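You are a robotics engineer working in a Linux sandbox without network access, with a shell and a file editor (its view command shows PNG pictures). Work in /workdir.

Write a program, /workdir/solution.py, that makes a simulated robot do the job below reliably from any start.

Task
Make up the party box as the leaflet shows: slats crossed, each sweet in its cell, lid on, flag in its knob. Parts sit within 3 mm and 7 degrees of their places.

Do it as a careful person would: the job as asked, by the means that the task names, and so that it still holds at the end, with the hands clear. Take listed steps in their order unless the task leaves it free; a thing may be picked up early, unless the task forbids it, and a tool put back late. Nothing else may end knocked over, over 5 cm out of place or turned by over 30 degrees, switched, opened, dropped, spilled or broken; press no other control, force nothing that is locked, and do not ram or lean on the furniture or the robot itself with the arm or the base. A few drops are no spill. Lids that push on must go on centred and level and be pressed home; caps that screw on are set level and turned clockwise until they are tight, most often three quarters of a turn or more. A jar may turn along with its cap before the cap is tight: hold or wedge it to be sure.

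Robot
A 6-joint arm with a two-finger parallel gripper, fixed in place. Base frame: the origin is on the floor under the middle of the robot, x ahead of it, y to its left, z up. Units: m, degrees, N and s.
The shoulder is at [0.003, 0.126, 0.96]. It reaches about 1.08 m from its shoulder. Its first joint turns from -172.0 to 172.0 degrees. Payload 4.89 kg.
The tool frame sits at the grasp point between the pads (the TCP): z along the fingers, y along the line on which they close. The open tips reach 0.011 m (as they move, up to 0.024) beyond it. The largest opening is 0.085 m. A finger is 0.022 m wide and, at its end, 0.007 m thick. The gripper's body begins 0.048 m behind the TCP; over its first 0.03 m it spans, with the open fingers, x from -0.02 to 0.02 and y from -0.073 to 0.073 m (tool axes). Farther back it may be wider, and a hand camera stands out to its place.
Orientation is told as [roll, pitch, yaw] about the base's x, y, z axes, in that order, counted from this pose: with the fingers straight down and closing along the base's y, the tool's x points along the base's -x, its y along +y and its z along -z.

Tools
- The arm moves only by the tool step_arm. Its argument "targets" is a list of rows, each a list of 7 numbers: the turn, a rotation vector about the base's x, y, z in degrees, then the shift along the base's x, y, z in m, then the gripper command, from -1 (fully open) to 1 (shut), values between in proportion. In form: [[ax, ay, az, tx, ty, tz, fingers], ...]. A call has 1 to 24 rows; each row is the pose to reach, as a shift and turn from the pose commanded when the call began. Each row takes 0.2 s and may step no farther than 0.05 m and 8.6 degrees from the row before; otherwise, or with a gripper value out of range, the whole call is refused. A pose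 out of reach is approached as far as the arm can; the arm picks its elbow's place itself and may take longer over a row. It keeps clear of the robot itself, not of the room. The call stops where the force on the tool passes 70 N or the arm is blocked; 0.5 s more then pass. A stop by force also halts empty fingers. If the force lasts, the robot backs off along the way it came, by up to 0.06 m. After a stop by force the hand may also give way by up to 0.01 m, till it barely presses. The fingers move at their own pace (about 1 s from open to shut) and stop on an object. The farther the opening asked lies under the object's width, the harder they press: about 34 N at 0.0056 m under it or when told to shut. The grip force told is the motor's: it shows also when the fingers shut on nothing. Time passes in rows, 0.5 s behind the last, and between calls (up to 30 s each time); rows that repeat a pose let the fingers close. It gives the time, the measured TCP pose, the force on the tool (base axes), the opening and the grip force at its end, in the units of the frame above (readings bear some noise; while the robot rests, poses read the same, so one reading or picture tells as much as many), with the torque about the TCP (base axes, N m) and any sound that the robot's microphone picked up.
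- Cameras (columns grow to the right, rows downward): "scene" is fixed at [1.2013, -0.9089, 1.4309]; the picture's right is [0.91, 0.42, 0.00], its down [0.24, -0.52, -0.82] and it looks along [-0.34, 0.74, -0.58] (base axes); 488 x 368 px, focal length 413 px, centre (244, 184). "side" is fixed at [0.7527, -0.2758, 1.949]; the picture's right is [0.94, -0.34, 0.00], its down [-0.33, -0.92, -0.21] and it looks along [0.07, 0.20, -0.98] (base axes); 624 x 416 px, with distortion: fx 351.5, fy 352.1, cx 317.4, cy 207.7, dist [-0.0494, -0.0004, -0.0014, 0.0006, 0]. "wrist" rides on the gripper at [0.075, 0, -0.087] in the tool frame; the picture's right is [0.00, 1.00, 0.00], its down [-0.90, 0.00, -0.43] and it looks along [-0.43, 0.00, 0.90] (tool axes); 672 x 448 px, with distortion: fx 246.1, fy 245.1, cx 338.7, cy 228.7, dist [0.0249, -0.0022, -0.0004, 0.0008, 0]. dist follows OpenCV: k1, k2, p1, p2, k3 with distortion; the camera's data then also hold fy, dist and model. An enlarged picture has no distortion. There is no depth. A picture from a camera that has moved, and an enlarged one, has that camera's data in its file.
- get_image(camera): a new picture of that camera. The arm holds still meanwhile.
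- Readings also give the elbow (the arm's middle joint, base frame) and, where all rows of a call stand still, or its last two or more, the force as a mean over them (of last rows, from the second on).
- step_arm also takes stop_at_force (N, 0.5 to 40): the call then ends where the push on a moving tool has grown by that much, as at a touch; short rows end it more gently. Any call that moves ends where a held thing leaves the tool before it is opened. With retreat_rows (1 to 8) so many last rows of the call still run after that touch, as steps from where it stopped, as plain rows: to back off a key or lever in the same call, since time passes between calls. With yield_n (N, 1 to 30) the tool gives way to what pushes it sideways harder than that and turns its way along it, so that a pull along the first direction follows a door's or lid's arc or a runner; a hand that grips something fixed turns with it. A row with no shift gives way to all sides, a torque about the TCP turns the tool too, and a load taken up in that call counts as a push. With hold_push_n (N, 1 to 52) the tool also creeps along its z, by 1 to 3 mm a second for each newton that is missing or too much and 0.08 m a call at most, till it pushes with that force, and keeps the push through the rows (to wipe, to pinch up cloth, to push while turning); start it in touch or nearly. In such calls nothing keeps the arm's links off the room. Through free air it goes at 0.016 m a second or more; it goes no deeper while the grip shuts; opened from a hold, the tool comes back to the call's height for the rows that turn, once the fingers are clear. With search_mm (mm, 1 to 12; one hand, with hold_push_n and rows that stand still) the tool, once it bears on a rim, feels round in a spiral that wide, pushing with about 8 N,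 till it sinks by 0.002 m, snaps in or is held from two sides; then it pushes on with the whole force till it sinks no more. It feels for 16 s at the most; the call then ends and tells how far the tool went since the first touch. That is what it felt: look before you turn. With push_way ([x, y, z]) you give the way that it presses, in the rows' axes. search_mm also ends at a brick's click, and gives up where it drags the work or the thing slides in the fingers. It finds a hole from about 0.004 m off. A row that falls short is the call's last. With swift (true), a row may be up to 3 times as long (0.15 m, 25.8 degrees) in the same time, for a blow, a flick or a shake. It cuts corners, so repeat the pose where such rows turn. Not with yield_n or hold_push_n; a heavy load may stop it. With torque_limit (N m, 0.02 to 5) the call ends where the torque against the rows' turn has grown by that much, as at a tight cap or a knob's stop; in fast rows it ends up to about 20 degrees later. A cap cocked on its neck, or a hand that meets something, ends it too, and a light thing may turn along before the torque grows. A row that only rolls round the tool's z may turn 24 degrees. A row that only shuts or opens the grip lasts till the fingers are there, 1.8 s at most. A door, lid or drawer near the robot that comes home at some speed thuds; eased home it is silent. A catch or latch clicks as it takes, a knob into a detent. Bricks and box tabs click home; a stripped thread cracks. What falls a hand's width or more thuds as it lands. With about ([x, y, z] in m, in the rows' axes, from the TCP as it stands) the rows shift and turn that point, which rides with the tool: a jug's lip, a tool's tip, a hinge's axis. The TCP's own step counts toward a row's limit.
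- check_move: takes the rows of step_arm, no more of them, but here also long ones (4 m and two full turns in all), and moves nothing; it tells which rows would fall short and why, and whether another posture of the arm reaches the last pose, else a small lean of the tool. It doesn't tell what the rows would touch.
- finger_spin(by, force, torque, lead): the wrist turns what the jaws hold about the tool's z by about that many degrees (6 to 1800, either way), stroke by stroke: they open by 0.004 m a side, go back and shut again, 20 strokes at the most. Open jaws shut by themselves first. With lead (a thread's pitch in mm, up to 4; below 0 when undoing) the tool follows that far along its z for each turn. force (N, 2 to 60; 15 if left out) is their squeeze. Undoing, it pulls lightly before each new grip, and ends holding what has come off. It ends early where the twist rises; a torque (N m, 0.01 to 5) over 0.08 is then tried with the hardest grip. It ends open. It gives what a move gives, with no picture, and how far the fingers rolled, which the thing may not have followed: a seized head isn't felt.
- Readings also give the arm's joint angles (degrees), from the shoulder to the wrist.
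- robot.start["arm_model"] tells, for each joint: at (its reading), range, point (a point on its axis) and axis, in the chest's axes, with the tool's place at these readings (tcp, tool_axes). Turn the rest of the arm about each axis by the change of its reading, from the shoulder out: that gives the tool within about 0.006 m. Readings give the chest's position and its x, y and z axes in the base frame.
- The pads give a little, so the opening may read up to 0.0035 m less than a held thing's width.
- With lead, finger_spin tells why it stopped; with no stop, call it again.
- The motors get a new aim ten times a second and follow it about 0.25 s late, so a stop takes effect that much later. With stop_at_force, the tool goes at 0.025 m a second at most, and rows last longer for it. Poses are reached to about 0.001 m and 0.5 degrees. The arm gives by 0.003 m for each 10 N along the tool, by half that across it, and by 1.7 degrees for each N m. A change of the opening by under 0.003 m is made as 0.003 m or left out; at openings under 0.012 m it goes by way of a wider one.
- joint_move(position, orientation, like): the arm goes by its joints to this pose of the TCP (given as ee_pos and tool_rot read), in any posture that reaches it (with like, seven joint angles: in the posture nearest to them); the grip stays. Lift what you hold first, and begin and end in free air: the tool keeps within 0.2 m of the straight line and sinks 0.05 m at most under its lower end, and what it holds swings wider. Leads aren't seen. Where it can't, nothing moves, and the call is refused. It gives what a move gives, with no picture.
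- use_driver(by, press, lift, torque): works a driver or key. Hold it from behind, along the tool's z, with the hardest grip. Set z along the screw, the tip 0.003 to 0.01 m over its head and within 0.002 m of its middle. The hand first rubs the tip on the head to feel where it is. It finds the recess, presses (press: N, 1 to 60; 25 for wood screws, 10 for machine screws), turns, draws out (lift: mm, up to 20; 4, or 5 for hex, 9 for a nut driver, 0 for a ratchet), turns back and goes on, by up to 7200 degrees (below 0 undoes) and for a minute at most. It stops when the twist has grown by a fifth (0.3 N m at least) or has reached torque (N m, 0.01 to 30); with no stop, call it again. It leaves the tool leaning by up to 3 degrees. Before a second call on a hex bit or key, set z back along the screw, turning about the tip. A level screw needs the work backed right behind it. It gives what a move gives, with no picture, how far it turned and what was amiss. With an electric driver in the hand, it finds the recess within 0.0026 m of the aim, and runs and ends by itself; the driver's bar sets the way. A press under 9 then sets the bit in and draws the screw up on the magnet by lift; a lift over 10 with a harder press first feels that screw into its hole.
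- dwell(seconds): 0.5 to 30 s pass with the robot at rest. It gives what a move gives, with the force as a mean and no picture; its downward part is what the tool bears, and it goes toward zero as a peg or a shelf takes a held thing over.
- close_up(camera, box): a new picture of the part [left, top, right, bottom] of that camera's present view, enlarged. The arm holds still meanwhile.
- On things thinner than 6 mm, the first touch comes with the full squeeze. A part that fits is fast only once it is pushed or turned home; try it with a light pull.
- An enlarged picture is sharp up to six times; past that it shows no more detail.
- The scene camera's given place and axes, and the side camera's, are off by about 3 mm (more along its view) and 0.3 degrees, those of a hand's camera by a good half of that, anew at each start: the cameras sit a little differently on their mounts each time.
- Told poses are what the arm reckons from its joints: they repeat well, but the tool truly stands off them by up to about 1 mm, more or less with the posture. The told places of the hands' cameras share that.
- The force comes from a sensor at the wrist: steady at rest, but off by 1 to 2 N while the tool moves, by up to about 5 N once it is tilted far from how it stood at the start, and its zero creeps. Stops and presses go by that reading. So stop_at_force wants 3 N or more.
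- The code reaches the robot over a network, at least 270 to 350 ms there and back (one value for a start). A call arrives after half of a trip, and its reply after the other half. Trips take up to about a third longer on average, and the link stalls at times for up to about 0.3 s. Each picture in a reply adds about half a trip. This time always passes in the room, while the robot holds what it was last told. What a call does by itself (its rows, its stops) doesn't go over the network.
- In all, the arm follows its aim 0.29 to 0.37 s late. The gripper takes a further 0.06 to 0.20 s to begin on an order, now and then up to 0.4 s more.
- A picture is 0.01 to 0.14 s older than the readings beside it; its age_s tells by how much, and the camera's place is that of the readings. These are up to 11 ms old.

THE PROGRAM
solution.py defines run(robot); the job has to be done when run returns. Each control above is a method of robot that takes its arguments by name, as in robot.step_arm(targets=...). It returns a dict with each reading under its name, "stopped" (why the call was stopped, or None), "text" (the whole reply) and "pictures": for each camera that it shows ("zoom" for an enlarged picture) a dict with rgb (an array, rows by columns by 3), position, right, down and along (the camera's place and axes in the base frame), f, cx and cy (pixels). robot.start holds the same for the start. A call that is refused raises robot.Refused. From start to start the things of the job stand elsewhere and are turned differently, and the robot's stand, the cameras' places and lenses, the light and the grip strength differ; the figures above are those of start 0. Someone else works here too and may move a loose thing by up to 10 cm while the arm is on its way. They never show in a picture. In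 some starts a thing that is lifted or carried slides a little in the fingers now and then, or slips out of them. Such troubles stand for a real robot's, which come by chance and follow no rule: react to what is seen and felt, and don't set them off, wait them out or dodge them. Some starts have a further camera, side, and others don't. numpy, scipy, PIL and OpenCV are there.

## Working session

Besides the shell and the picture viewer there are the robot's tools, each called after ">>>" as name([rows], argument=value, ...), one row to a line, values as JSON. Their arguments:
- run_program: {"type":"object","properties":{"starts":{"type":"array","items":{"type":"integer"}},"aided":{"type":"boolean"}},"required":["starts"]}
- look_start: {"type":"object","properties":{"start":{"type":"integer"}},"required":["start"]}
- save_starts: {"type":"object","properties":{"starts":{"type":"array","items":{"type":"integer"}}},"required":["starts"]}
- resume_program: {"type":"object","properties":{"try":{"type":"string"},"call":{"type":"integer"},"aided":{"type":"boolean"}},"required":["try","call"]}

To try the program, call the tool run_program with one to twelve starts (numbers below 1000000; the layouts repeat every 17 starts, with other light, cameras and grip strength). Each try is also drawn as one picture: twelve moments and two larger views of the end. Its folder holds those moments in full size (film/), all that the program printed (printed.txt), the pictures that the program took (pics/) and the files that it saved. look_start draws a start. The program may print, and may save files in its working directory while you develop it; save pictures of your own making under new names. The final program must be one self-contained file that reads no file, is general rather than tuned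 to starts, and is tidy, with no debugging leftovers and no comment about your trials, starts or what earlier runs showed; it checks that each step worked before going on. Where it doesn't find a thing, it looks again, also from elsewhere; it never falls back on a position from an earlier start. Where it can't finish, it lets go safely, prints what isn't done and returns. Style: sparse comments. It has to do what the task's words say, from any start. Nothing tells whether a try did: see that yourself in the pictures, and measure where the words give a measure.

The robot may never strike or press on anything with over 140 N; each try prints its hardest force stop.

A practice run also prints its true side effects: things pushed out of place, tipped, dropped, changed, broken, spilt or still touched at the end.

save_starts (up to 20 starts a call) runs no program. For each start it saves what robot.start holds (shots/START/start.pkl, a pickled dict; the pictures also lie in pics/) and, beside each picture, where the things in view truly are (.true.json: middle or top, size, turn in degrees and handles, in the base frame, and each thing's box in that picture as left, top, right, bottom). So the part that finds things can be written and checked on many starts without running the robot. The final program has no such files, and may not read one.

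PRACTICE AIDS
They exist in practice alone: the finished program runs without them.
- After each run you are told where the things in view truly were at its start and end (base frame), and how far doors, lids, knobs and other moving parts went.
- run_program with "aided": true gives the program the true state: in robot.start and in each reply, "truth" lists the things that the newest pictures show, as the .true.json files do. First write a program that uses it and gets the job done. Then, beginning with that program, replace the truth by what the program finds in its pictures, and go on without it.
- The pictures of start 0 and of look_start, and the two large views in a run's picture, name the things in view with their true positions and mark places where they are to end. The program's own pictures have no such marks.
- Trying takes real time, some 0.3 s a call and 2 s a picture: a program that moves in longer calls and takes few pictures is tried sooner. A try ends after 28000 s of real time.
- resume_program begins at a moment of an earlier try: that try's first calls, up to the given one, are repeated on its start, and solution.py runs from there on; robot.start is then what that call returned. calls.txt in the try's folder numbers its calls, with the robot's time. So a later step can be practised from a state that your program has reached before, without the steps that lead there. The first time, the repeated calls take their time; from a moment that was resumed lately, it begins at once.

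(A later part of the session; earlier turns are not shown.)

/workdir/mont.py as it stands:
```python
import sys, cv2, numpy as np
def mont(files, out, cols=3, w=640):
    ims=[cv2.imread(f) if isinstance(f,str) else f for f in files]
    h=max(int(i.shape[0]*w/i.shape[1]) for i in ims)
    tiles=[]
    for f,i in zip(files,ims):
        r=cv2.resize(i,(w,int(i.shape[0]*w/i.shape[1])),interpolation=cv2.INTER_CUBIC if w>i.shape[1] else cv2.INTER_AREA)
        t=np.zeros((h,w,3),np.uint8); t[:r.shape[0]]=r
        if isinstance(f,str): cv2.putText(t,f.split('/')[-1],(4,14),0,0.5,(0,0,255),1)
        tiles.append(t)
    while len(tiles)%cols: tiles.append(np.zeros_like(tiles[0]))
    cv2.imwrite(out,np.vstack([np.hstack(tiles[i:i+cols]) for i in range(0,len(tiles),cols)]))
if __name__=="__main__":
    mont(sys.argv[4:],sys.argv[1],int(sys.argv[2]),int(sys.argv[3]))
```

```bash
cd /workdir; grep -h "STOPPED" runs/*/log.txt runs/*/printed.txt 2>/dev/null | sed 's/[0-9.]\+/N/g' | cut -c1-170 | sort | uniq -c; for f in runs/012_start3 runs/013_start{0,1,5,10,20,37}; do awk '/^(choc|cocon|straw|fudge)/{k=$1} /^ grip/{for(i=1;i<=NF;i++) if($i=="w") print k,$(i+1),$(i+2)}' $f/log.txt; done | sort | awk '{a[$1]=a[$1]" "$2*1000"/"$3} END{for(k in a) print k,a[k]}'; grep -h " w " runs/008_start3/*.txt | cut -c1-140 | sed 's/\[.*\]//' | head -24 | tr '\n' ';'
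```

```text
      1 STOPPED stopped in row N: the arm was blocked (upper arm on something outside); the commanded pose is now the measured one
     84 STOPPED stopped in row N: the force on the tool changed by as much as was asked; the commanded pose now lies on the row's line, as far along as the tool got
      1 STOPPED stopped in row N: the force on the tool passed its limit at N N (the readings are from after the stop); the commanded pose is now the measured one
      8 STOPPED stopped in row N: the held thing left the tool; the commanded pose is now the measured one
fudge  34.3/17.1 34.7/27.3 35.1/19.6 35.3/26.5 35.3/27.2 35.7/16.0 35.7/19.6 35.7/21.0 35.9/14.7
cocon  33.6/13.8 35.7/16.3 35.7/19.9 35.7/20.0 35.7/27.3 36/33.3 36.4/32.1 36.8/21.9 36.9/14.0 82.2/0.1
straw  31.9/8.5 32.4/12.7 32.5/10.7 33.6/13.1 33.6/14.8 34.1/13.3 34.3/11.7
choc  28.8/0.0 29.3/0.1 32.9/11.0 33.1/12.1 33.6/13.0 33.6/13.4 35.6/30.7 35.7/26.4 36/21.6 36/33.1 36.3/21.5 36.3/22.2 36.4/14.3 36.4/14.5 36.7/27.7 36.7/28.1 36.8/22.1 36.8/24.3 36.9/14.1 36.9/14.2 36.9/20.0 36.9/21.5 36.9/25.7
touch 0.085 0.7578  w 0.0852 0.1 t 8.8;touch 0.06 0.7577  w 0.0604 0.6 t 15.5;touch 0.045 0.7578  w 0.0451 0.5 t 22.3;touch 0.03 0.7573  w 0.0304 0.0 t 29.1;touch 0 0.7573  w 0.0 25.6 t 36.1;down  w 0.0499 0.1 t 44.6; grip 0.036  w 0.036 0.1 t 46.2; grip 0.032  w 0.0348 6.8 t 47.6; grip 0.028  w 0.034 20.7 t 49.7; up  w 0.034 21.5 t 51.7;down  w 0.0499 0.0 t 61.7; grip 0.037  w 0.0367 0.1 t 63.1; grip 0.033  w 0.0331 0.6 t 65.0; grip 0.029  w 0.0331 14.7 t 66.6; grip 0.025  w 0.0331 27.8 t 68.0; grip 0  w 0.0331 34.8 t 69.9; up  w 0.0331 35.7 t 71.9;down  w 0.0496 0.1 t 82.1; grip 0.04  w 0.0396 0.1 t 83.5; grip 0.036  w 0.0364 1.4 t 85.3; grip 0.032  w 0.0352 6.8 t 86.8; up  w 0.0352 6.7 t 88.8;down  w 0.0499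 0.1 t 99.9; grip 0.038  w 0.0379 0.1 t 101.5;
```

```bash
cd /workdir; ls; wc -l src/*; cat src/a_geo.py src/b_models.py
```

```text
base.py
dv.py
e1.py
e2.py
e3.py
e4.py
e5.py
e6.py
e7.py
e8.py
ed.py
fixes.pkl
g1.py
g2.py
g3.py
g4.py
geo.py
kin.py
logh.py
mont.py
pics
runs
shots
solution.py
src
start0
t1.py
t10.py
t10b.py
t11.py
t12.py
t13.py
t2.py
t3.py
t4.py
t5.py
t6.py
t7.py
t8.py
t9.py
v
vis.py
wrap.py
   72 src/a_geo.py
  142 src/b_models.py
  153 src/c_view.py
  136 src/d_fit.py
  191 src/e_world.py
  694 total
"""Makes up the party box: slats crossed, sweets in their cells, lid on, flag in its knob."""
from copy import copy
from functools import lru_cache
from itertools import product

import cv2
import numpy as np
from numpy.linalg import inv, norm
from scipy.optimize import least_squares
from scipy.spatial import ConvexHull
from scipy.spatial.transform import Rotation

X, Y, Z = np.eye(3)
RNG = np.random.default_rng(0)


class Setback(Exception):
    """A step did not work; the scene has to be looked at afresh."""


# ---------------------------------------------------------------- poses (4 x 4 matrices)

def pose(R, p=(0, 0, 0)):
    T = np.eye(4)
    T[:3, :3], T[:3, 3] = R, p
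    return T


def shift(x=0.0, y=0.0, z=0.0):
    return pose(np.eye(3), (x, y, z))


def spin(vector):
    return cv2.Rodrigues(np.array(vector, float))[0]


def turn(axis, degrees):
    return pose(spin(axis * np.radians(degrees)))


def at(T, point):
    return pose(T[:3, :3], point)


def apply(T, points):
    return points @ T[:3, :3].T + T[:3, 3]


def unit(v):
    return v / np.maximum(norm(v, axis=-1, keepdims=True), 1e-12)


def angle(a, b):
    return np.degrees(np.arccos(np.clip(a @ b, -1, 1)))


def heading(v):
    return np.degrees(np.arctan2(v[1], v[0]))


def level(T):
    return at(turn(Z, heading(T[:3, 0])), T[:3, 3])


DOWN = turn(Y, 180)


def hand(yaw, tilt=0.0):
    """Tool orientation: fingers down, then tilted about the closing axis (camera sinks if tilt > 0)."""
    return turn(Z, yaw) @ turn(Y, -tilt) @ DOWN


# ---------------------------------------------------------------- shapes

class Part:
    """A convex solid that shows the given colours (none: clear)."""

    def __init__(self, points, colours=''):
        self.points, self.colours = np.array(points, float), tuple(colours.split())
        self.contents = ()
        self.centre = self.points.mean(0)
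        self.hull = hull = ConvexHull(self.points)
        self.planes = np.unique(hull.equations.round(7), axis=0)
        edges = [(np.delete(hull.simplices[f], k), (f, g))
                 for f in range(len(hull.simplices)) for k, g in enumerate(hull.neighbors[f])
                 if g > f and hull.equations[f, :3] @ hull.equations[g, :3] < .9999]
        self.ends = self.points[np.array([e for e, _ in edges])]
        self.sides = np.array([s for _, s in edges])

    def distance(self, points):
        return (points @ self.planes[:, :3].T + self.planes[:, 3]).max(1)

    def entry(self, eye, rays):
        """How far along each ray from the eye the solid begins; inf for a miss."""
        height = self.planes[:, :3] @ eye + self.planes[:, 3]
        rate = rays @ self.planes[:, :3].T
        t = -height / np.where(abs(rate) < 1e-12, 1e-12, rate)
        first, last = np.where(rate < 0, t, 0).max(1), np.where(rate >= 0, t, np.inf).min(1)
        return np.where(first < last, first, np.inf)

    def outline(self, eye, step):
        """Points on the silhouette, about step radians apart, and the outward normals there."""
        facing = self.hull.equations @ np.append(eye, 1) > 0
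        ends = self.ends[facing[self.sides[:, 0]] != facing[self.sides[:, 1]]]
        across = np.cross(unit(ends[:, 0] - eye), unit(ends[:, 1] - eye))
        marks = np.append(0, np.cumsum(norm(across, axis=1)))
        count = int(np.clip(marks[-1] / step, 8, 120)) if len(ends) else 0
        s = (np.arange(count) + .5) * marks[-1] / max(count, 1)
        k = np.searchsorted(marks, s) - 1
        points = ends[k, 0] + (ends[k, 1] - ends[k, 0]) * ((s - marks[k]) / np.diff(marks)[k])[:, None]
        normals = unit(across[k])
        return points, normals * np.sign(((points - self.centre) * normals).sum(1))[:, None]

    def wire(self, step):
        return np.vstack([np.linspace(a, b, int(norm(b - a) / step) + 2) for a, b in self.ends])

    def scatter(self, count):
        corners = self.points[self.hull.simplices]
        area = norm(np.cross(corners[:, 1] - corners[:, 0], corners[:, 2] - corners[:, 0]), axis=1)
        k = RNG.choice(len(area), count, p=area / area.sum())
        return np.einsum('ni,nij->nj', RNG.dirichlet([1, 1, 1], count), corners[k]), self.hull.equations[k, :3]


def block(xs, ys, zs, colours='', T=np.eye(4)):
    return Part(apply(T, np.array(list(product(xs, ys, zs)))), colours)


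def lathe(profile, colours, sides=20):
    angles = np.arange(sides) * 2 * np.pi / sides
    return Part([(r * np.cos(a), r * np.sin(a), z) for r, z in profile for a in angles], colours)


def ring(inner, outer, zs, colours):
    return [block((inner, outer), (-outer, outer), zs, colours, turn(Z, a)) for a in (0, 90, 180, 270)]


def both(half):
    return -half, half


def sweet(cup, filling):
    if filling == 'fudge':
        body = lathe([(.0154, -.012), (.0154, .0155)], filling)
    else:
        body = lathe([(.0158 * np.cos(a), .0006 + .0158 * np.sin(a)) for a in np.linspace(-.6, 1.45, 9)], filling)
    case = lathe([(.0135, -.017), (.0186, -.003)], cup)
    case.contents = body.colours
    return [body, case]


LEAFLET_TOP, LEAFLET_LEAN = (-.048, 0, .265), 28.6
LEVEL_KINDS = ('box', 'leaflet')
SHAPES = {
    'board': [block(both(.163), both(.438), (-.0001, 0), 'teal'), block(both(.165), both(.44), (-.012, 0))],
    'box': [block(both(.0962), both(.0962), (0, .0055), 'wood')]
           + ring(.084, .0892, (.0055, .029), 'wood') + ring(.084, .0873, (.029, .032), 'wood'),
    'slat': [block(both(.0835), both(.0015), (-.012, 0), 'yellow')]
            + [block(xs, both(.0015), (0, .012), 'yellow') for xs in ((-.0835, -.0302), both(.0258), (.0302, .0835))],
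    'chocolate': sweet('yellow', 'dark'),
    'coconut': sweet('blue', 'white'),
    'strawberry': sweet('white', 'pink'),
    'fudge': sweet('red', 'fudge'),
    'lid': [lathe([(.012, .0445), (.012, .0675)], 'wood'), block(both(.094), both(.094), (.042, .0445))]
           + ring(.0905, .094, (0, .043), 'wood red blue green orange')
           + ring(.0939, .0941, (.014, .030), 'red blue green orange'),
    'flag': [Part([(s * x, y, z) for x, z in ((0, .081), (.0172, .081), (.0172, .045), (0, .056)) for y in both(.002)], 'red')
             for s in (-1, 1)]
            + [lathe([(.002, 0), (.002, .056)], 'wood', 8), block(both(.019), both(.0017), (.081, .085), 'wood')],
    'stand': [lathe([(.012, 0), (.012, .016)], 'wood fudge')],
    'leaflet': [block(both(.0015), both(.21), (-.296, 0), 'paper', shift(*LEAFLET_TOP) @ turn(Y, -LEAFLET_LEAN)),
                block(both(.0965), both(.21), (0, .005))],
}


def fingertip(width):
    """How far the fingertips reach beyond the TCP at this opening."""
    return np.sqrt(.057 ** 2 - (width / 2 - .005) ** 2) - .0317


@lru_cache(maxsize=None)
def gripper(width):
    h, t = width / 2, fingertip(width)
    finger = ([(.011, y, z) for y in (h, h + .0066) for z in (t, t - .0375)],
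              [(.007, h + .005, t - .006), (.007, h + .011, t - .006), (.0135, h + .031, t - .048), (.0135, h + .001, t - .042)],
              [(.0135, h + .032, t - .048), (.0195, h + .001, t - .04), (.0195, .008, -.075), (.0135, .071, -.085), (.0135, .06, -.095)])
    parts = [Part([(a * x, s * y, z) for x, y, z in link for a in (-1, 1)], 'dark') for link in finger for s in (-1, 1)]
    return parts + [Part([(a * x, s * y, z) for x, y, z in ((.032, .02, -.0625), (.03, .042, -.08), (.0375, .03, -.14))
                          for a in (-1, 1) for s in (-1, 1)], 'dark')]


class Thing:
    def __init__(self, kind, T, parts=None):
        self.kind, self.T, self.parts = kind, T, parts or SHAPES[kind]
        self.corners = np.vstack([part.points for part in self.parts])
        self.radius = norm(self.corners - self.corners.mean(0), axis=1).max()
        self.match = self.notches = 0.0

    @property
    def p(self):
        return self.T[:3, 3]

    @property
    def tilt(self):
        return angle(self.T[:3, 2], Z)

    def distance(self, points):
        local = apply(inv(self.T), points)
        gap = np.maximum(self.corners.min(0) - local, local - self.corners.max(0)).max(1)
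        near = gap < .08
        if near.any():
            gap[near] = np.min([part.distance(local[near]) for part in self.parts], axis=0)
        return gap
```

```bash
cd /workdir; cat src/c_view.py src/d_fit.py
```

```text
# ---------------------------------------------------------------- pictures

SHADES = [
    ('grey', (8, 8, 8), (73, 72, 68), (205, 205, 199)),
    ('white', (110, 108, 98), (206, 207, 196), (254, 254, 254)),
    ('teal', (35, 55, 50), (83, 124, 116), (125, 175, 166), (188, 241, 238)),
    ('wood', (48, 33, 13), (114, 92, 53), (167, 142, 93), (214, 194, 140), (250, 235, 190)),
    ('wood', (100, 70, 30), (160, 124, 70), (220, 184, 122)),
    ('wood', (140, 128, 98), (235, 224, 190)),
    ('fudge', (80, 48, 16), (157, 114, 56), (211, 170, 94), (251, 210, 128)),
    ('dark', (8, 3, 1), (29, 16, 9), (50, 35, 29), (87, 70, 63)),
    ('yellow', (49, 30, 2), (111, 79, 10), (175, 147, 43), (244, 229, 100), (254, 250, 140)),
    ('yellow', (30, 24, 4), (74, 62, 19), (160, 140, 55)),
    ('yellow', (100, 75, 2), (200, 170, 20)),
    ('blue', (2, 12, 33), (7, 32, 75), (40, 80, 145), (80, 130, 200)),
    ('blue', (20, 30, 55), (60, 85, 125)),
    ('red', (26, 2, 0), (72, 21, 15), (150, 55, 45)),
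    ('red', (81, 7, 4), (148, 28, 20), (211, 53, 42)),
    ('pink', (112, 60, 67), (200, 132, 152), (232, 174, 194), (254, 225, 245)),
    ('green', (6, 44, 16), (36, 98, 41), (60, 150, 70)),
    ('orange', (116, 50, 8), (189, 90, 30), (240, 130, 45)),
]
MOUNT = pose(spin(Y * np.radians(-25.48)) @ np.array([Y, -X, Z]).T, (.075, 0, -.0877))


def tone(rgb):
    r, g, b = np.log(np.array(rgb, np.float32) + 12).T
    return np.stack([r - g, b - g, (r + g + b) / 3], -1)


@lru_cache(maxsize=None)
def palette():
    """For every colour name, its probability over a 64 x 64 x 64 grid of RGB values."""
    grid = tone(255 * ((np.indices((64, 64, 64)).reshape(3, -1).T + .5) / 64) ** 2)
    odds = {}
    for name, *shades in SHADES:
        for a, b in zip(tone(shades[:-1]), tone(shades[1:])):
            nearest = a + np.clip((grid[:, 2:] - a[2]) / (b[2] - a[2]), 0, 1) * (b - a)
            spread = .04 + .08 * norm(nearest[:, :2], axis=1)
            miss = (norm((grid - nearest)[:, :2], axis=1) / spread) ** 2 + ((grid - nearest)[:, 2] / .15) ** 2
            odds[name] = np.maximum(odds.get(name, 0), (1 + miss / 6) ** -4)
    total = sum(odds.values()) + .003
    return {name: (value / total).astype(np.float32) for name, value in odds.items()}


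class View:
    def __init__(self, picture, T=None, fixtures=()):
        """T is the camera's pose; fixtures are the things that ride with the camera."""
        self.rgb, self.fixtures = picture['rgb'], list(fixtures)
        self.image = cv2.GaussianBlur(self.rgb.astype(np.float32), (0, 0), .7)
        self.T = pose(np.array([picture[k] for k in ('right', 'down', 'along')]).T, picture['position']) if T is None else T
        self.f = np.array([picture['f'], picture.get('fy', picture['f'])])
        self.centre = np.array([picture['cx'], picture['cy']]) - .5
        self.dist = np.array(picture.get('dist', np.zeros(5)), float)
        self.size = np.array(self.rgb.shape[1::-1])
        self.index = np.minimum(64 * np.sqrt(self.image / 255), 63).astype(np.int32) @ [4096, 64, 1]
        self.maps = {}
        self.open = 1 - self.cover(self.fixtures)
        self.open[[0, -1]] = self.open[:, [0, -1]] = 0

    def map(self, colours):
        """For each pixel, the probability that it shows one of these colours."""
        if colours not in self.maps:
            self.maps[colours] = sum(self.plain(name) if name in ('white', 'paper') else palette()[name][self.index]
                                     for name in colours)
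        return self.maps[colours]

    def plain(self, name):
        """White that is smooth or bright, unlike the speckled table."""
        grey, white = self.image.mean(2), palette()['white'][self.index]
        mean = cv2.blur(grey, (7, 7))
        rough = cv2.erode(np.sqrt(np.maximum(cv2.blur(grey * grey, (7, 7)) - mean ** 2, 0)) / (mean + 10), np.ones((9, 9)))
        if name == 'paper':
            return np.clip(1.5 - rough / .02, 0, 1) * np.clip(4 * white - .8, 0, 1)
        bright = cv2.dilate(cv2.erode(grey, np.ones((5, 5))), np.ones((7, 7)))
        return np.minimum(1.5 * white, 1) * np.clip(np.maximum(1.6 - rough / .03, (bright - 170) / 30), .1, 1)

    def blank(self, cloth):
        """Leaves out the yellow regions that belong to this cloth."""
        count, labels = cv2.connectedComponents(cv2.dilate((self.map(('yellow',)) > .3).astype(np.uint8), np.ones((5, 5))))
        share = np.bincount(labels.ravel(), self.cover([cloth]).ravel()) / np.bincount(labels.ravel())
        self.open[(share > .3)[labels] & (labels > 0)] = 0

    def without(self, things):
        view = copy(self)
        view.open = self.open & (1 - cv2.dilate(self.cover(things), np.ones((5, 5))))
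        return view

    def cell(self, pixels):
        column, row = np.moveaxis(np.clip(pixels + .5, 0, self.size - 1).astype(int), -1, 0)
        return row, column

    @property
    def eye(self):
        return self.T[:3, 3]

    def project(self, points):
        c = (points - self.eye) @ self.T[:3, :3]
        depth = np.maximum(c[..., 2], 1e-3)
        a, b = np.clip(c[..., 0] / depth, -2.5, 2.5), np.clip(c[..., 1] / depth, -2.5, 2.5)
        k1, k2, p1, p2 = self.dist[:4]
        r = a * a + b * b
        k = 1 + r * (k1 + k2 * r) + 2 * (p1 * b + p2 * a)
        return np.stack([a * k + p2 * r, b * k + p1 * r], -1) * self.f + self.centre

    def rays(self, pixels):
        K = np.array([[self.f[0], 0, self.centre[0]], [0, self.f[1], self.centre[1]], [0, 0, 1]])
        flat = cv2.undistortPoints(np.array(pixels, float)[:, None], K, self.dist)[:, 0]
        return np.c_[flat, np.ones(len(flat))] @ self.T[:3, :3].T

    def cover(self, things):
        """Mask of the pixels that these things take up."""
        mask = np.zeros(self.rgb.shape[:2], np.uint8)
        for thing in things:
            for part in thing.parts:
                points = apply(thing.T, part.wire(.02))
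                points = points[(points - self.eye) @ self.T[:3, 2] > .005]
                if part.colours and len(points):
                    cv2.fillConvexPoly(mask, cv2.convexHull(self.project(points).round().astype(np.int32)), 1)
        return mask

    def screened(self, points, things, own=None):
        """Which points lie behind these things, or before a part of the same colour as their own."""
        rays = points - self.eye
        hidden = np.zeros(len(points), bool)
        for thing in things:
            middle = apply(thing.T, thing.corners.mean(0)) - self.eye
            near = norm(np.cross(unit(rays), middle), axis=1) < thing.radius
            if near.any():
                eye, local = apply(inv(thing.T), self.eye), rays[near] @ thing.T[:3, :3]
                for part in thing.parts:
                    if part.colours and part is not own:
                        alike = own is not None and set(own.colours + own.contents) & set(part.colours + part.contents)
                        hidden[near] |= part.entry(eye, local) < (np.inf if alike else .999)
        return hidden

    def seek(self, pixels, normals, reach, inside):
        """Along each normal, the strongest edge at which the map `inside` falls off: its place and strength."""
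        steps = np.arange(-reach - 3, reach + 3.01, .5)
        line = (pixels[:, None] + steps[:, None] * normals[:, None]).astype(np.float32)
        colour, within = (cv2.remap(image, line[..., 0], line[..., 1], cv2.INTER_LINEAR, borderMode=cv2.BORDER_REPLICATE)
                          for image in (self.image, inside))
        slope = norm(colour[:, 2:] - colour[:, :-2], axis=2)
        peak = (slope[:, 3:-3] >= slope[:, 2:-4]) & (slope[:, 3:-3] >= slope[:, 4:-2])
        fall = np.maximum(within[:, :-8], within[:, 2:-6]) - within[:, 8:]
        strength = peak * np.clip(fall, 0, .6) / .6 * np.minimum(slope[:, 3:-3], 25) ** .5
        rows = np.arange(len(pixels))
        k = np.argmax(strength * np.exp(-.5 * (steps[4:-4] / reach) ** 2), 1)
        a, b, c = (slope[rows, k + i] for i in (2, 3, 4))
        offset = steps[k + 4] + .25 * np.clip((a - c) / np.minimum(a - 2 * b + c, -1e-6), -2, 2)
        return pixels + offset[:, None] * normals, strength[rows, k]


# ---------------------------------------------------------------- finding and measuring things

def solve(residuals, count, scale, x=None):
    """Robust least squares over parameters that each have a unit prior about zero."""
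    x = np.zeros(count) if x is None else x
    for _ in range(4):
        r = residuals(x)
        J = np.stack([(residuals(x + 1e-3 * e) - r) / 1e-3 for e in np.eye(count)], 1)
        weighted = J.T / (1 + (r / scale) ** 2)
        x = x - np.linalg.solve(weighted @ J + np.eye(count), weighted @ r + x)
    return x


def edges(view, thing, others, reach):
    """Matches the thing's visible outline to the picture."""
    eye, found = apply(inv(thing.T), view.eye), []
    for part in thing.parts:
        if not part.colours:
            continue
        local, outward = part.outline(eye, 3 / view.f[0])
        points = apply(thing.T, local)
        beside = points + outward @ thing.T[:3, :3].T * norm(local - eye, axis=1)[:, None] * 1.5 / view.f[0]
        pixels = view.project(points)
        normals = unit(view.project(beside) - pixels)
        seen = view.open[view.cell(pixels + 2 * normals)] & view.open[view.cell(pixels - 2 * normals)] > 0
        seen[seen] = ~view.screened(beside[seen], [thing, *others], part)
        if seen.any():
            hits, strength = view.seek(pixels[seen], normals[seen], reach, view.map(part.colours + part.contents))
            found.append(np.c_[local[seen], hits, normals[seen], strength > 1])
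    return np.vstack(found) if found else np.zeros((0, 8))


def misfit(view, T, found):
    return ((view.project(apply(T, found[:, :3])) - found[:, 3:5]) * found[:, 5:7]).sum(1)


def fit(thing, views, others=(), slack=(.01, .01, .01, 15, 15, 15), axes=None, reaches=(6, 4, 2, 2)):
    """Refines the thing's pose from edges; slack is the doubt in m and degrees along and about the axes."""
    others = [o for o in others if o is not thing]
    frame = at(np.eye(4) if axes is None else axes, apply(thing.T, thing.corners.mean(0)))
    rest, slack = inv(frame) @ thing.T, np.append(slack[:3], np.radians(slack[3:]))

    def moved(x):
        return frame @ pose(spin(x[3:] * slack[3:]), x[:3] * slack[:3]) @ rest

    x = np.zeros(6)
    for reach in reaches:
        found = [edges(view, thing, others, reach) for view in views]
        hits = [f[f[:, 7] > 0] for f in found]
        x = solve(lambda x: np.concatenate([misfit(v, moved(x), h) for v, h in zip(views, hits)]), 6, reach / 4, x)
        thing.T = moved(x)
    good = sum((abs(misfit(v, thing.T, h)) < 1.5).sum() for v, h in zip(views, hits))
    thing.match = np.sqrt(good / (sum(map(len, found)) + 5) * likeness(thing.kind, thing.T[None], views, [thing, *others])[0])
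    return thing


@lru_cache(maxsize=None)
def skin(kind):
    """Surface points and normals of a shape, grouped by colour."""
    groups = {}
    for part in SHAPES[kind]:
        if part.colours:
            points, normals = part.scatter(int(60 + 1e5 * part.hull.area))
            bare = np.all([other.distance(points + 5e-4 * normals) > 0 for other in SHAPES[kind]], axis=0)
            bare &= (normals[:, 2] < .99) | (not part.contents)
            groups.setdefault(part.colours, []).append(np.c_[points, normals][bare])
    return [(colours, RNG.permutation(np.vstack(rows))) for colours, rows in groups.items()]


def likeness(kind, poses, views, screens=None, count=150):
    """How well the pictures show the shape's colours at each of these poses, from 0 to 1."""
    logs, weights = [], []
    turned = poses[:, :3, :3].transpose(0, 2, 1)
    for colours, rows in skin(kind):
        points, normals = rows[:count, :3] @ turned + poses[:, None, :3, 3], rows[:count, 3:] @ turned
        total = np.full(len(poses), .05 * points.shape[1])
        shown = .1 * total
        for view in views:
            cell = view.cell(view.project(points))
            weight = np.maximum((normals * unit(view.eye - points)).sum(2), 0) * view.open[cell]
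            if screens:
                weight[0] *= ~view.screened(points[0] + 5e-4 * normals[0], screens)
            shown += (weight * view.map(colours)[cell]).sum(1)
            total += weight.sum(1)
        logs.append(np.log(shown / total + .03))
        weights.append(total / points.shape[1])
    return np.exp(np.average(logs, axis=0, weights=weights))


def jolt(poses, kind, size, floor):
    """Randomly disturbed copies of the poses, kept above the floor."""
    shape = Thing(kind, np.eye(4))
    middle, count = shape.corners.mean(0), len(poses)
    arms = np.array([np.delete(np.ptp(shape.corners, axis=0), k).max() / 2 for k in range(3)])
    doubt = size * RNG.normal(size=(count, 6)) * (RNG.random((count, 6)) < .6)
    if kind in LEVEL_KINDS:
        doubt *= (3, 3, 0, 0, 0, 1)
    out = poses.copy()
    out[:, :3, :3] = poses[:, :3, :3] @ Rotation.from_rotvec(doubt[:, 3:] / arms * 1.5).as_matrix()
    out[:, :3, 3] += doubt[:, :3] + (poses - out)[:, :3, :3] @ middle
    lowest = (out[:, 2, :3] @ shape.corners.T).min(1) + out[:, 2, 3]
    out[:, 2, 3] += np.maximum(floor(out[:, :3, 3]) - .002 - lowest, 0)
    return out


def climb(kind, T, views, floor, sizes=(.012, .008, .005, .003, .002, .001)):
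    for size in sizes:
        poses = np.concatenate([T[None], jolt(np.repeat(T[None], 150, 0), kind, size, floor)])
        T = poses[np.argmax(likeness(kind, poses, views, count=400 if kind in LEVEL_KINDS else 80))]
    return T


def calibrated(view, tool):
    """The camera's true mount, from the edges of the open fingers' pads (bright side to dark side)."""
    rows = []
    for s in (-1, 1):
        for a, b, normal in (((.011, .0493, -.0228), (.011, .0493, -.0068), Y), ((.011, .04425, -.0228), (.011, .04425, .0032), -Y),
                             ((-.005, .04269, .0112), (.005, .04269, .0112), -Z), ((-.011, .04269, -.0148), (-.011, .04269, .0032), X)):
            rows += [np.r_[p, np.subtract(b, a), normal] * np.tile((1, s, 1), 3) for p in np.linspace(a, b, 14)]
    points, along, across = np.split(np.array(rows), 3, axis=1)
    view.T = tool @ MOUNT

    def error(x):
        return MOUNT @ pose(spin(.002 * x[3:]), .002 * x[:3]) @ inv(MOUNT)

    x = np.zeros(6)
    for reach in (15, 9, 5, 3):
        pixels, ahead, beside = (view.project(apply(tool @ error(x), points + 1e-4 * d)) for d in (0, along, across))
        normals = unit(ahead - pixels)[:, ::-1] * (1, -1)
        normals *= np.sign(((beside - pixels) * normals).sum(1))[:, None]
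        hits, strength = view.seek(pixels, normals, reach, view.image.mean(2) / 40)
        found = np.c_[points, hits, normals][strength > 1]
        x = solve(lambda x: misfit(view, tool @ error(x), found), 6, reach / 4, x)
    return inv(error(x)) @ MOUNT, np.sum(abs(misfit(view, tool @ error(x), found)) < 1.5) / len(points)
```

```bash
cd /workdir; cat src/e_world.py; cat dv.py ed.py t10.py
```

```text
# ---------------------------------------------------------------- what lies where

CELLS = {'chocolate': [(1, 1), (1, -1), (-1, 1), (-1, -1)], 'coconut': [(1, 0), (-1, 0)],
         'strawberry': [(0, 0)], 'fudge': [(0, 1), (0, -1)]}
FLOOR = .0055
SEATS = [('slat', shift(x, 0, FLOOR + .012) @ turn(Z, 90)) for x in (.028, -.028)] \
    + [('slat', shift(0, y, FLOOR + .012) @ turn(X, 180)) for y in (.028, -.028)] \
    + [(kind, shift(.056 * i, .056 * j, FLOOR + .017)) for kind in CELLS for i, j in CELLS[kind]] \
    + [('lid', shift(0, 0, FLOOR)), ('flag', shift(0, 0, .0545) @ turn(Z, 90))]
COUNTS = {'leaflet': 1, 'box': 1, 'lid': 1, 'flag': 1, 'slat': 4, **{kind: len(CELLS[kind]) for kind in CELLS}}
RESTS = {'slat': (0, 0, 0, 90, 90, 60, 120), 'flag': (0, 90), **{kind: (0, 0, 70, 108) for kind in CELLS}}
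TABLE_GUESS = .74
PLAUSIBLE, SURE = .38, .55


def search(kind, views, floor, seeds):
    """Likely poses: pins the shape to pixels of its colours in the ways it can rest, then climbs from the best."""
    poses, count = [], 8000 // len(views)
    for view, (colours, rows) in product(views, skin(kind)):
        pixels = np.argwhere(view.map(colours) * view.open > .5)[:, ::-1]
        if not len(pixels):
            continue
        rays = view.rays(pixels[RNG.integers(len(pixels), size=count)])
        T = np.tile(np.eye(4), (count, 1, 1))
        turns = np.c_[RNG.choice(RESTS.get(kind, [0]), count), RNG.uniform(0, 360, count)]
        T[:, :3, :3] = Rotation.from_euler('xz', turns, degrees=True).as_matrix()
        pins = np.einsum('nij,nj->ni', T[:, :3, :3], rows[RNG.integers(len(rows), size=count), :3])
        height = -(T[:, 2, :3] @ Thing(kind, T[0]).corners.T).min(1)
        if kind not in LEVEL_KINDS:
            height += RNG.uniform(0, .045, count) * (RNG.random(count) < .3)
        for _ in range(3):
            z = floor(T[:, :3, 3]) + height + pins[:, 2]
            T[:, :3, 3] = view.eye + rays * ((z - view.eye[2]) / np.minimum(rays[:, 2], -.05))[:, None] - pins
        poses.append(T)
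    if not poses:
        return []
    poses = np.concatenate(poses)
    poses = poses[np.argsort(-likeness(kind, poses, views, count=24))[:2000]]
    poses = poses[np.argsort(-likeness(kind, poses, views))]
    found = []
    while len(poses) and len(found) < seeds:
        found.append(climb(kind, poses[0], views, floor))
        apart = norm(poses[:, :3, 3] - poses[0, :3, 3], axis=1) > .015
        poses = poses[apart & (Thing(kind, found[-1]).distance(poses[:, :3, 3]) > .008)]
    return found


def overlap(thing, other, gap):
    points = np.vstack([rows[:60, :3] for _, rows in skin(thing.kind)])
    return np.mean(other.distance(apply(thing.T, points)) < gap)


def notched(slat, views):
    """Turns the slat's frame so that z points out of its notches; tells how clearly they show."""
    points = apply(slat.T, np.array([(x, 0, z) for z in both(.0075) for x in both(.028)]))
    evidence = 0.0
    for view in views:
        cell = view.cell(view.project(points))
        sight = abs(unit(points[:2] - view.eye) @ slat.T[:3, :3])
        weight = np.clip(3 * sight[:, 1] - sight[:, 0] - .5, 0, 1) * view.open[cell][:2] * view.open[cell][2:]
        yellow = view.map(('yellow',))[cell]
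        evidence += weight @ (yellow[:2] - yellow[2:])
    if evidence < 0:
        slat.T = slat.T @ turn(X, 180)
    return abs(evidence)


def patches(views, colour, height, size):
    """Level patches of this colour at least size cm wide, each as its points, the largest first."""
    grid = np.stack(np.meshgrid(np.arange(.2, 1.5, .01), np.arange(-1.2, 1.2, .01), [height]), -1)[:, :, 0]
    cells = [view.cell(view.project(grid)) for view in views]
    seen = sum(view.open[cell] for view, cell in zip(views, cells))
    shown = sum(view.open[cell] * view.map((colour,))[cell] for view, cell in zip(views, cells))
    count, labels = cv2.connectedComponents(cv2.morphologyEx((shown > .55 * seen).astype(np.uint8), cv2.MORPH_OPEN, np.ones((size, size))))
    return sorted((grid[labels == k] for k in range(1, count)), key=len, reverse=True)


def find_board(views):
    found = patches(views, 'teal', TABLE_GUESS + .012, 2)
    if not found or len(found[0]) < 300:
        return None
    points = np.vstack([p for p in found if len(p) > 20 and norm(p.mean(0) - found[0].mean(0)) < .6])
    corners = cv2.boxPoints(cv2.minAreaRect(points[:, :2].astype(np.float32)))
    middle, across = corners.mean(0), min(corners[1] - corners[0], corners[2] - corners[1], key=norm)
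    T = at(turn(Z, heading(across * np.sign(across @ middle))), (*middle, points[0, 2]))
    return fit(Thing('board', T), views, slack=(.02, .02, .01, 0, 0, 3), reaches=(20, 10, 4, 2))


class World:
    def __init__(self, board):
        self.board, self.things, self.fixed = board, [], []

    @property
    def table(self):
        return self.board.p[2] - .012

    def all(self, kind):
        return [t for t in self.things if t.kind == kind]

    def all_fixed(self, kind):
        return [t for t in self.fixed if t.kind == kind]

    def one(self, kind):
        return next(iter(self.all(kind)), None)

    def around(self, *without):
        return [t for t in self.things + self.fixed if t not in without]

    def floor(self, points):
        z = np.where((abs(apply(inv(self.board.T), points)[:, :2]) < (.165, .44)).all(1), self.board.p[2], self.table)
        for box in self.all('box'):
            z = np.where((abs(apply(inv(box.T), points)[:, :2]) < .084).all(1), box.p[2] + FLOOR, z)
        return z

    def on_table(self, points):
        return (abs(apply(inv(self.board.T), points)[:, :2] - (.025, 0)) < (.41, .61)).all(1)

    def rise(self, thing):
        """How far the thing's lowest point is above what it would lie on."""
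        return apply(thing.T, thing.corners)[:, 2].min() - self.floor(thing.p[None])[0]

    def measure(self, thing, views, reaches=(6, 4, 2, 2)):
        """Refines the thing's pose, taking it to rest flat where it nearly does."""
        others, kind = self.around(thing), thing.kind
        if kind in CELLS:
            self.measure_sweet(thing, views, others, reaches)
        elif kind in LEVEL_KINDS:
            thing.T = at(level(thing.T), (*thing.p[:2], self.board.p[2] if kind == 'box' else self.table))
            fit(thing, views, others, (.01, .01, .001, 0, 0, 5), reaches=(12, *reaches))
        else:
            fit(thing, views, others, reaches=reaches)
        if kind == 'slat':
            thing.notches = notched(thing, views)
        return thing

    def measure_sweet(self, thing, views, others, reaches):
        fit(thing, views, others, reaches=reaches[:2])
        height = self.floor(thing.p[None])[0] + .017
        resting = abs(thing.p[2] - height) < .009
        if resting:
            ray = thing.p - views[0].eye
            thing.T = shift(*ray * (height - thing.p[2]) / ray[2]) @ thing.T
        lying = np.array([at(turn(Z, yaw) @ turn(Y, tilt), thing.p) for tilt in (45, 70, 108) for yaw in range(0, 360, 20)])
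        lying = lying[np.argsort(-likeness(thing.kind, lying, views))[:2]]
        slack = (.005, .005, .0007 if resting else .005)
        options = [fit(Thing(thing.kind, T), views, others, (*slack, tilt, tilt, tilt), reaches=reaches[1:])
                   for T, tilt in ((shift(*thing.p), 0), (thing.T, 10), (lying[0], 10), (lying[1], 10))]
        best = max(options, key=lambda t: t.match * (1.05 if t.tilt < .01 else 1 if t.tilt > 25 else .8))
        thing.T, thing.match = best.T, best.match

    def locate(self, kind, views, guesses, count):
        """Up to count things of this kind, the most convincing first."""
        known = [t for t in self.things if t.kind != 'box' or kind == 'lid']
        options, found = [self.measure(Thing(kind, T), views) for T in guesses], []
        for skipped in (None, known, known, []):
            sure = [t for t in found if t.match > SURE]
            if len(sure) == count:
                break
            if skipped is not None:
                rest = [view.without(skipped + sure) for view in views]
                options += [self.measure(Thing(kind, T), views) for T in search(kind, rest, self.floor, count - len(sure) + 2)]
            found = []
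            for thing in sorted(options, key=lambda t: -t.match):
                if thing.match > PLAUSIBLE and self.rise(thing) > -.012 and len(found) < count \
                        and all(overlap(thing, t, .006) < .4 for t in found):
                    found.append(thing)
        return found

    def survey(self, views):
        if not self.things:
            self.board = find_board(views) or self.board
            self.fixed = [Thing('cloth', np.eye(4), [Part([(x, y, self.table + z) for x, y, _ in patch for z in (0, .11)], 'yellow')])
                          for patch in patches(views, 'yellow', self.table + .047, 5)
                          if self.on_table(patch).any() and np.mean(self.floor(patch)) < self.table + .006]
        for view, cloth in product(views, self.all_fixed('cloth')):
            view.blank(cloth)
        before, self.things = self.things, []
        for kind, count in COUNTS.items():
            guesses = [t.T for t in before if t.kind == kind]
            guesses += [box.T @ T for box in self.all('box') for k, T in SEATS if k == kind]
            if kind == 'leaflet':
                guesses += [climb(kind, self.board.T @ shift(-.275, y, -.012), views, self.floor) for y in (-.1, 0, .1)]
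            self.things += self.locate(kind, views, guesses, count)
            if kind == 'leaflet':
                table = Thing('table', self.board.T, [block((-.38, .38), both(.59), (-.013, -.012), 'grey')])
                for view in views:
                    view.open &= view.cover([table])
            for box in self.all('box') if kind == 'box' else []:
                box.T = box.T @ turn(Z, 90 * round(heading(box.T[:3, :3].T @ self.board.T[:3, 0]) / 90))


# dev helpers: load the sources and recorded pictures
import pickle,glob,json,sys,time
src=''.join(open(f).read() for f in sorted(glob.glob('/workdir/src/[a-y]_*.py')))
exec(compile(src,'core','exec'))
from mont import mont
np.set_printoptions(precision=4,suppress=True,linewidth=200)
Bs={0:(.825,-.13),1:(.825,-.18),2:(.875,-.23),3:(.825,-.13),4:(.825,-.23),5:(.775,-.23),6:(.875,-.18),7:(.875,-.13),8:(.875,-.23),9:(.875,-.13),10:(.775,-.18),11:(.925,-.13),12:(.925,-.13),13:(.925,-.08),14:(.875,-.18),15:(.825,-.28),16:(.875,-.23)}
def shots(d): return pickle.load(open(f'/workdir/runs/{d}/shots.pkl','rb'))
def oldview(s,mount=None):
    T=pose(s['R'],s['p']); v=View(s,T@(MOUNT if mount is None else mount),[Thing('gripper',T,gripper(round(s['w'],4)))]); v.tool=T; v.tag=s['tag']; v.truth=s.get('truth'); return v
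KEY={'slat':'slat','chocolate':'chocolate','coconut':'coconut','strawberry':'strawberry','fudge':'fudge','lid':'lid','flag':'flag','leaflet':'leaflet','box':'box'}
OFF={'lid':.0335,'flag':.0425,'box':.016,'leaflet':.133}
def truths(T):
    out=[]
    for t in (T['things'] if isinstance(T,dict) else T or []):
        k=[k for k in KEY if k in t['name']]
        if not k or 'yaw' not in t: continue
        k=k[0]; M=at(turn(Z,0 if k=='leaflet' else t['yaw'])@turn(X,t.get('tilt',0)),t['centre'])@shift(0,0,-OFF.get(k,0))
        th=Thing(k,M); th.true_tilt=t.get('tilt',0); th.centre=np.array(t['centre']); out.append(th)
    return out
def layout(n):
    out=[]
    for f in glob.glob(f'/workdir/shots/{n%17}/pics/*.true.json'):
        for t in truths(json.load(open(f))):
            if not any(o.kind==t.kind and norm(o.p-t.p)<.003 for o in out): out.append(t)
    return out
def draw(v,things,scale=1,col=(255,0,255)):
    im=cv2.resize(v.rgb[...,::-1].copy(),None,fx=scale,fy=scale,interpolation=cv2.INTER_CUBIC)
    for t in things:
        eye=apply(inv(t.T),v.eye)
        for part in t.parts:
            P,N=part.outline(eye,3/v.f[0]/scale)
            for q in (v.project(apply(t.T,P))+.5)*scale-.5:
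                if abs(q).max()<1e4: cv2.circle(im,(int(round(q[0])),int(round(q[1]))),1 if scale>1 else 0,col,-1)
    return im
def mount_of(d):
    S=[s for s in shots(d) if s['tag']=='fb']
    if not S: return MOUNT,0
    v=oldview(S[0]); return calibrated(v,v.tool)
def delta(T,T0): return np.r_[(T[:3,3]-T0[:3,3])*1000,np.degrees(cv2.Rodrigues((T@inv(T0))[:3,:3])[0].T[0])].round(2)
def scene_of(d):
    p=json.load(open(f'/workdir/{d}/pics/000_scene.json')); p['rgb']=cv2.imread(f'/workdir/{d}/pics/000_scene.png')[...,::-1].copy(); return View(p)
def compare(W,L,n):
    L=[t for t in L if t.kind!='box']+[Thing('box',shift(*Bs[n%17],.752))]
    for t in W.things:
        c=[o for o in L if o.kind==t.kind]
        o=min(c,key=lambda o:norm(o.p-t.p)) if c else t
        print(f'{t.kind[:5]} {((t.p-o.p)*1000).round(0)} tilt {t.tilt:.0f}/{getattr(o,"true_tilt",0)} m {t.match:.2f}',end=' | ')
    print()
COLS={n:c[len(c)//2] for n,*c in SHADES[::-1]}; COLS.update(white=(255,255,255),fudge=(255,120,0),dark=(110,0,110),yellow=(255,255,0),red=(255,0,0),blue=(0,0,255),orange=(0,255,255))
def cls(v): return np.clip(sum(v.map((n,))[...,None]*np.array(c[::-1]) for n,c in COLS.items()),0,255).astype(np.uint8)
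def crop(v,im,p,size=.035,out=110):
    q=v.project(p); h=int(size*v.f[0]/norm(p-v.eye)*1.1)+2
    if not(0<=q[0]<672 and 0<=q[1]<448): return np.zeros((out,out,3),np.uint8)
    return cv2.resize(cv2.getRectSubPix(im,(2*h,2*h),tuple(map(float,q))),(out,out),interpolation=cv2.INTER_CUBIC)
import sys
def sub(f,*pairs):
    f='/workdir/src/'+f; s=open(f).read()
    for a,b in zip(pairs[::2],pairs[1::2]):
        if s.count(a)!=1: print('!!',s.count(a),'matches:',a[:70]); continue
        s=s.replace(a,b)
    open(f,'w').write(s)
def between(f,a,b,new):
    f='/workdir/src/'+f; s=open(f).read(); i=s.index(a); j=s.index(b,i+1) if b else len(s); open(f,'w').write(s[:i]+new+s[j:])
from dv import *
if 0:
  for n in range(17):
    t0=time.time(); W=World(find_board([scene_of(f'shots/{n}')])); print(n,delta(W.board.T,shift(Bs[n][0]-.04,Bs[n][1],.752)),round(W.board.match,2),round(time.time()-t0,1))
for d in sys.argv[1:]:
    n=int(d.split('start')[1]); M,_=mount_of(d); V=[oldview(s,M) for s in shots(d) if s['tag']=='over']
    W=World(find_board([scene_of('runs/'+d)])); t0=time.time(); W.survey(V); print(d,len(V),time.time()-t0,delta(W.board.T,shift(Bs[n][0]-.04,Bs[n][1],.752)),[(f.corners.min(0),f.corners.max(0)) for f in W.fixed]); compare(W,layout(n),n)
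```

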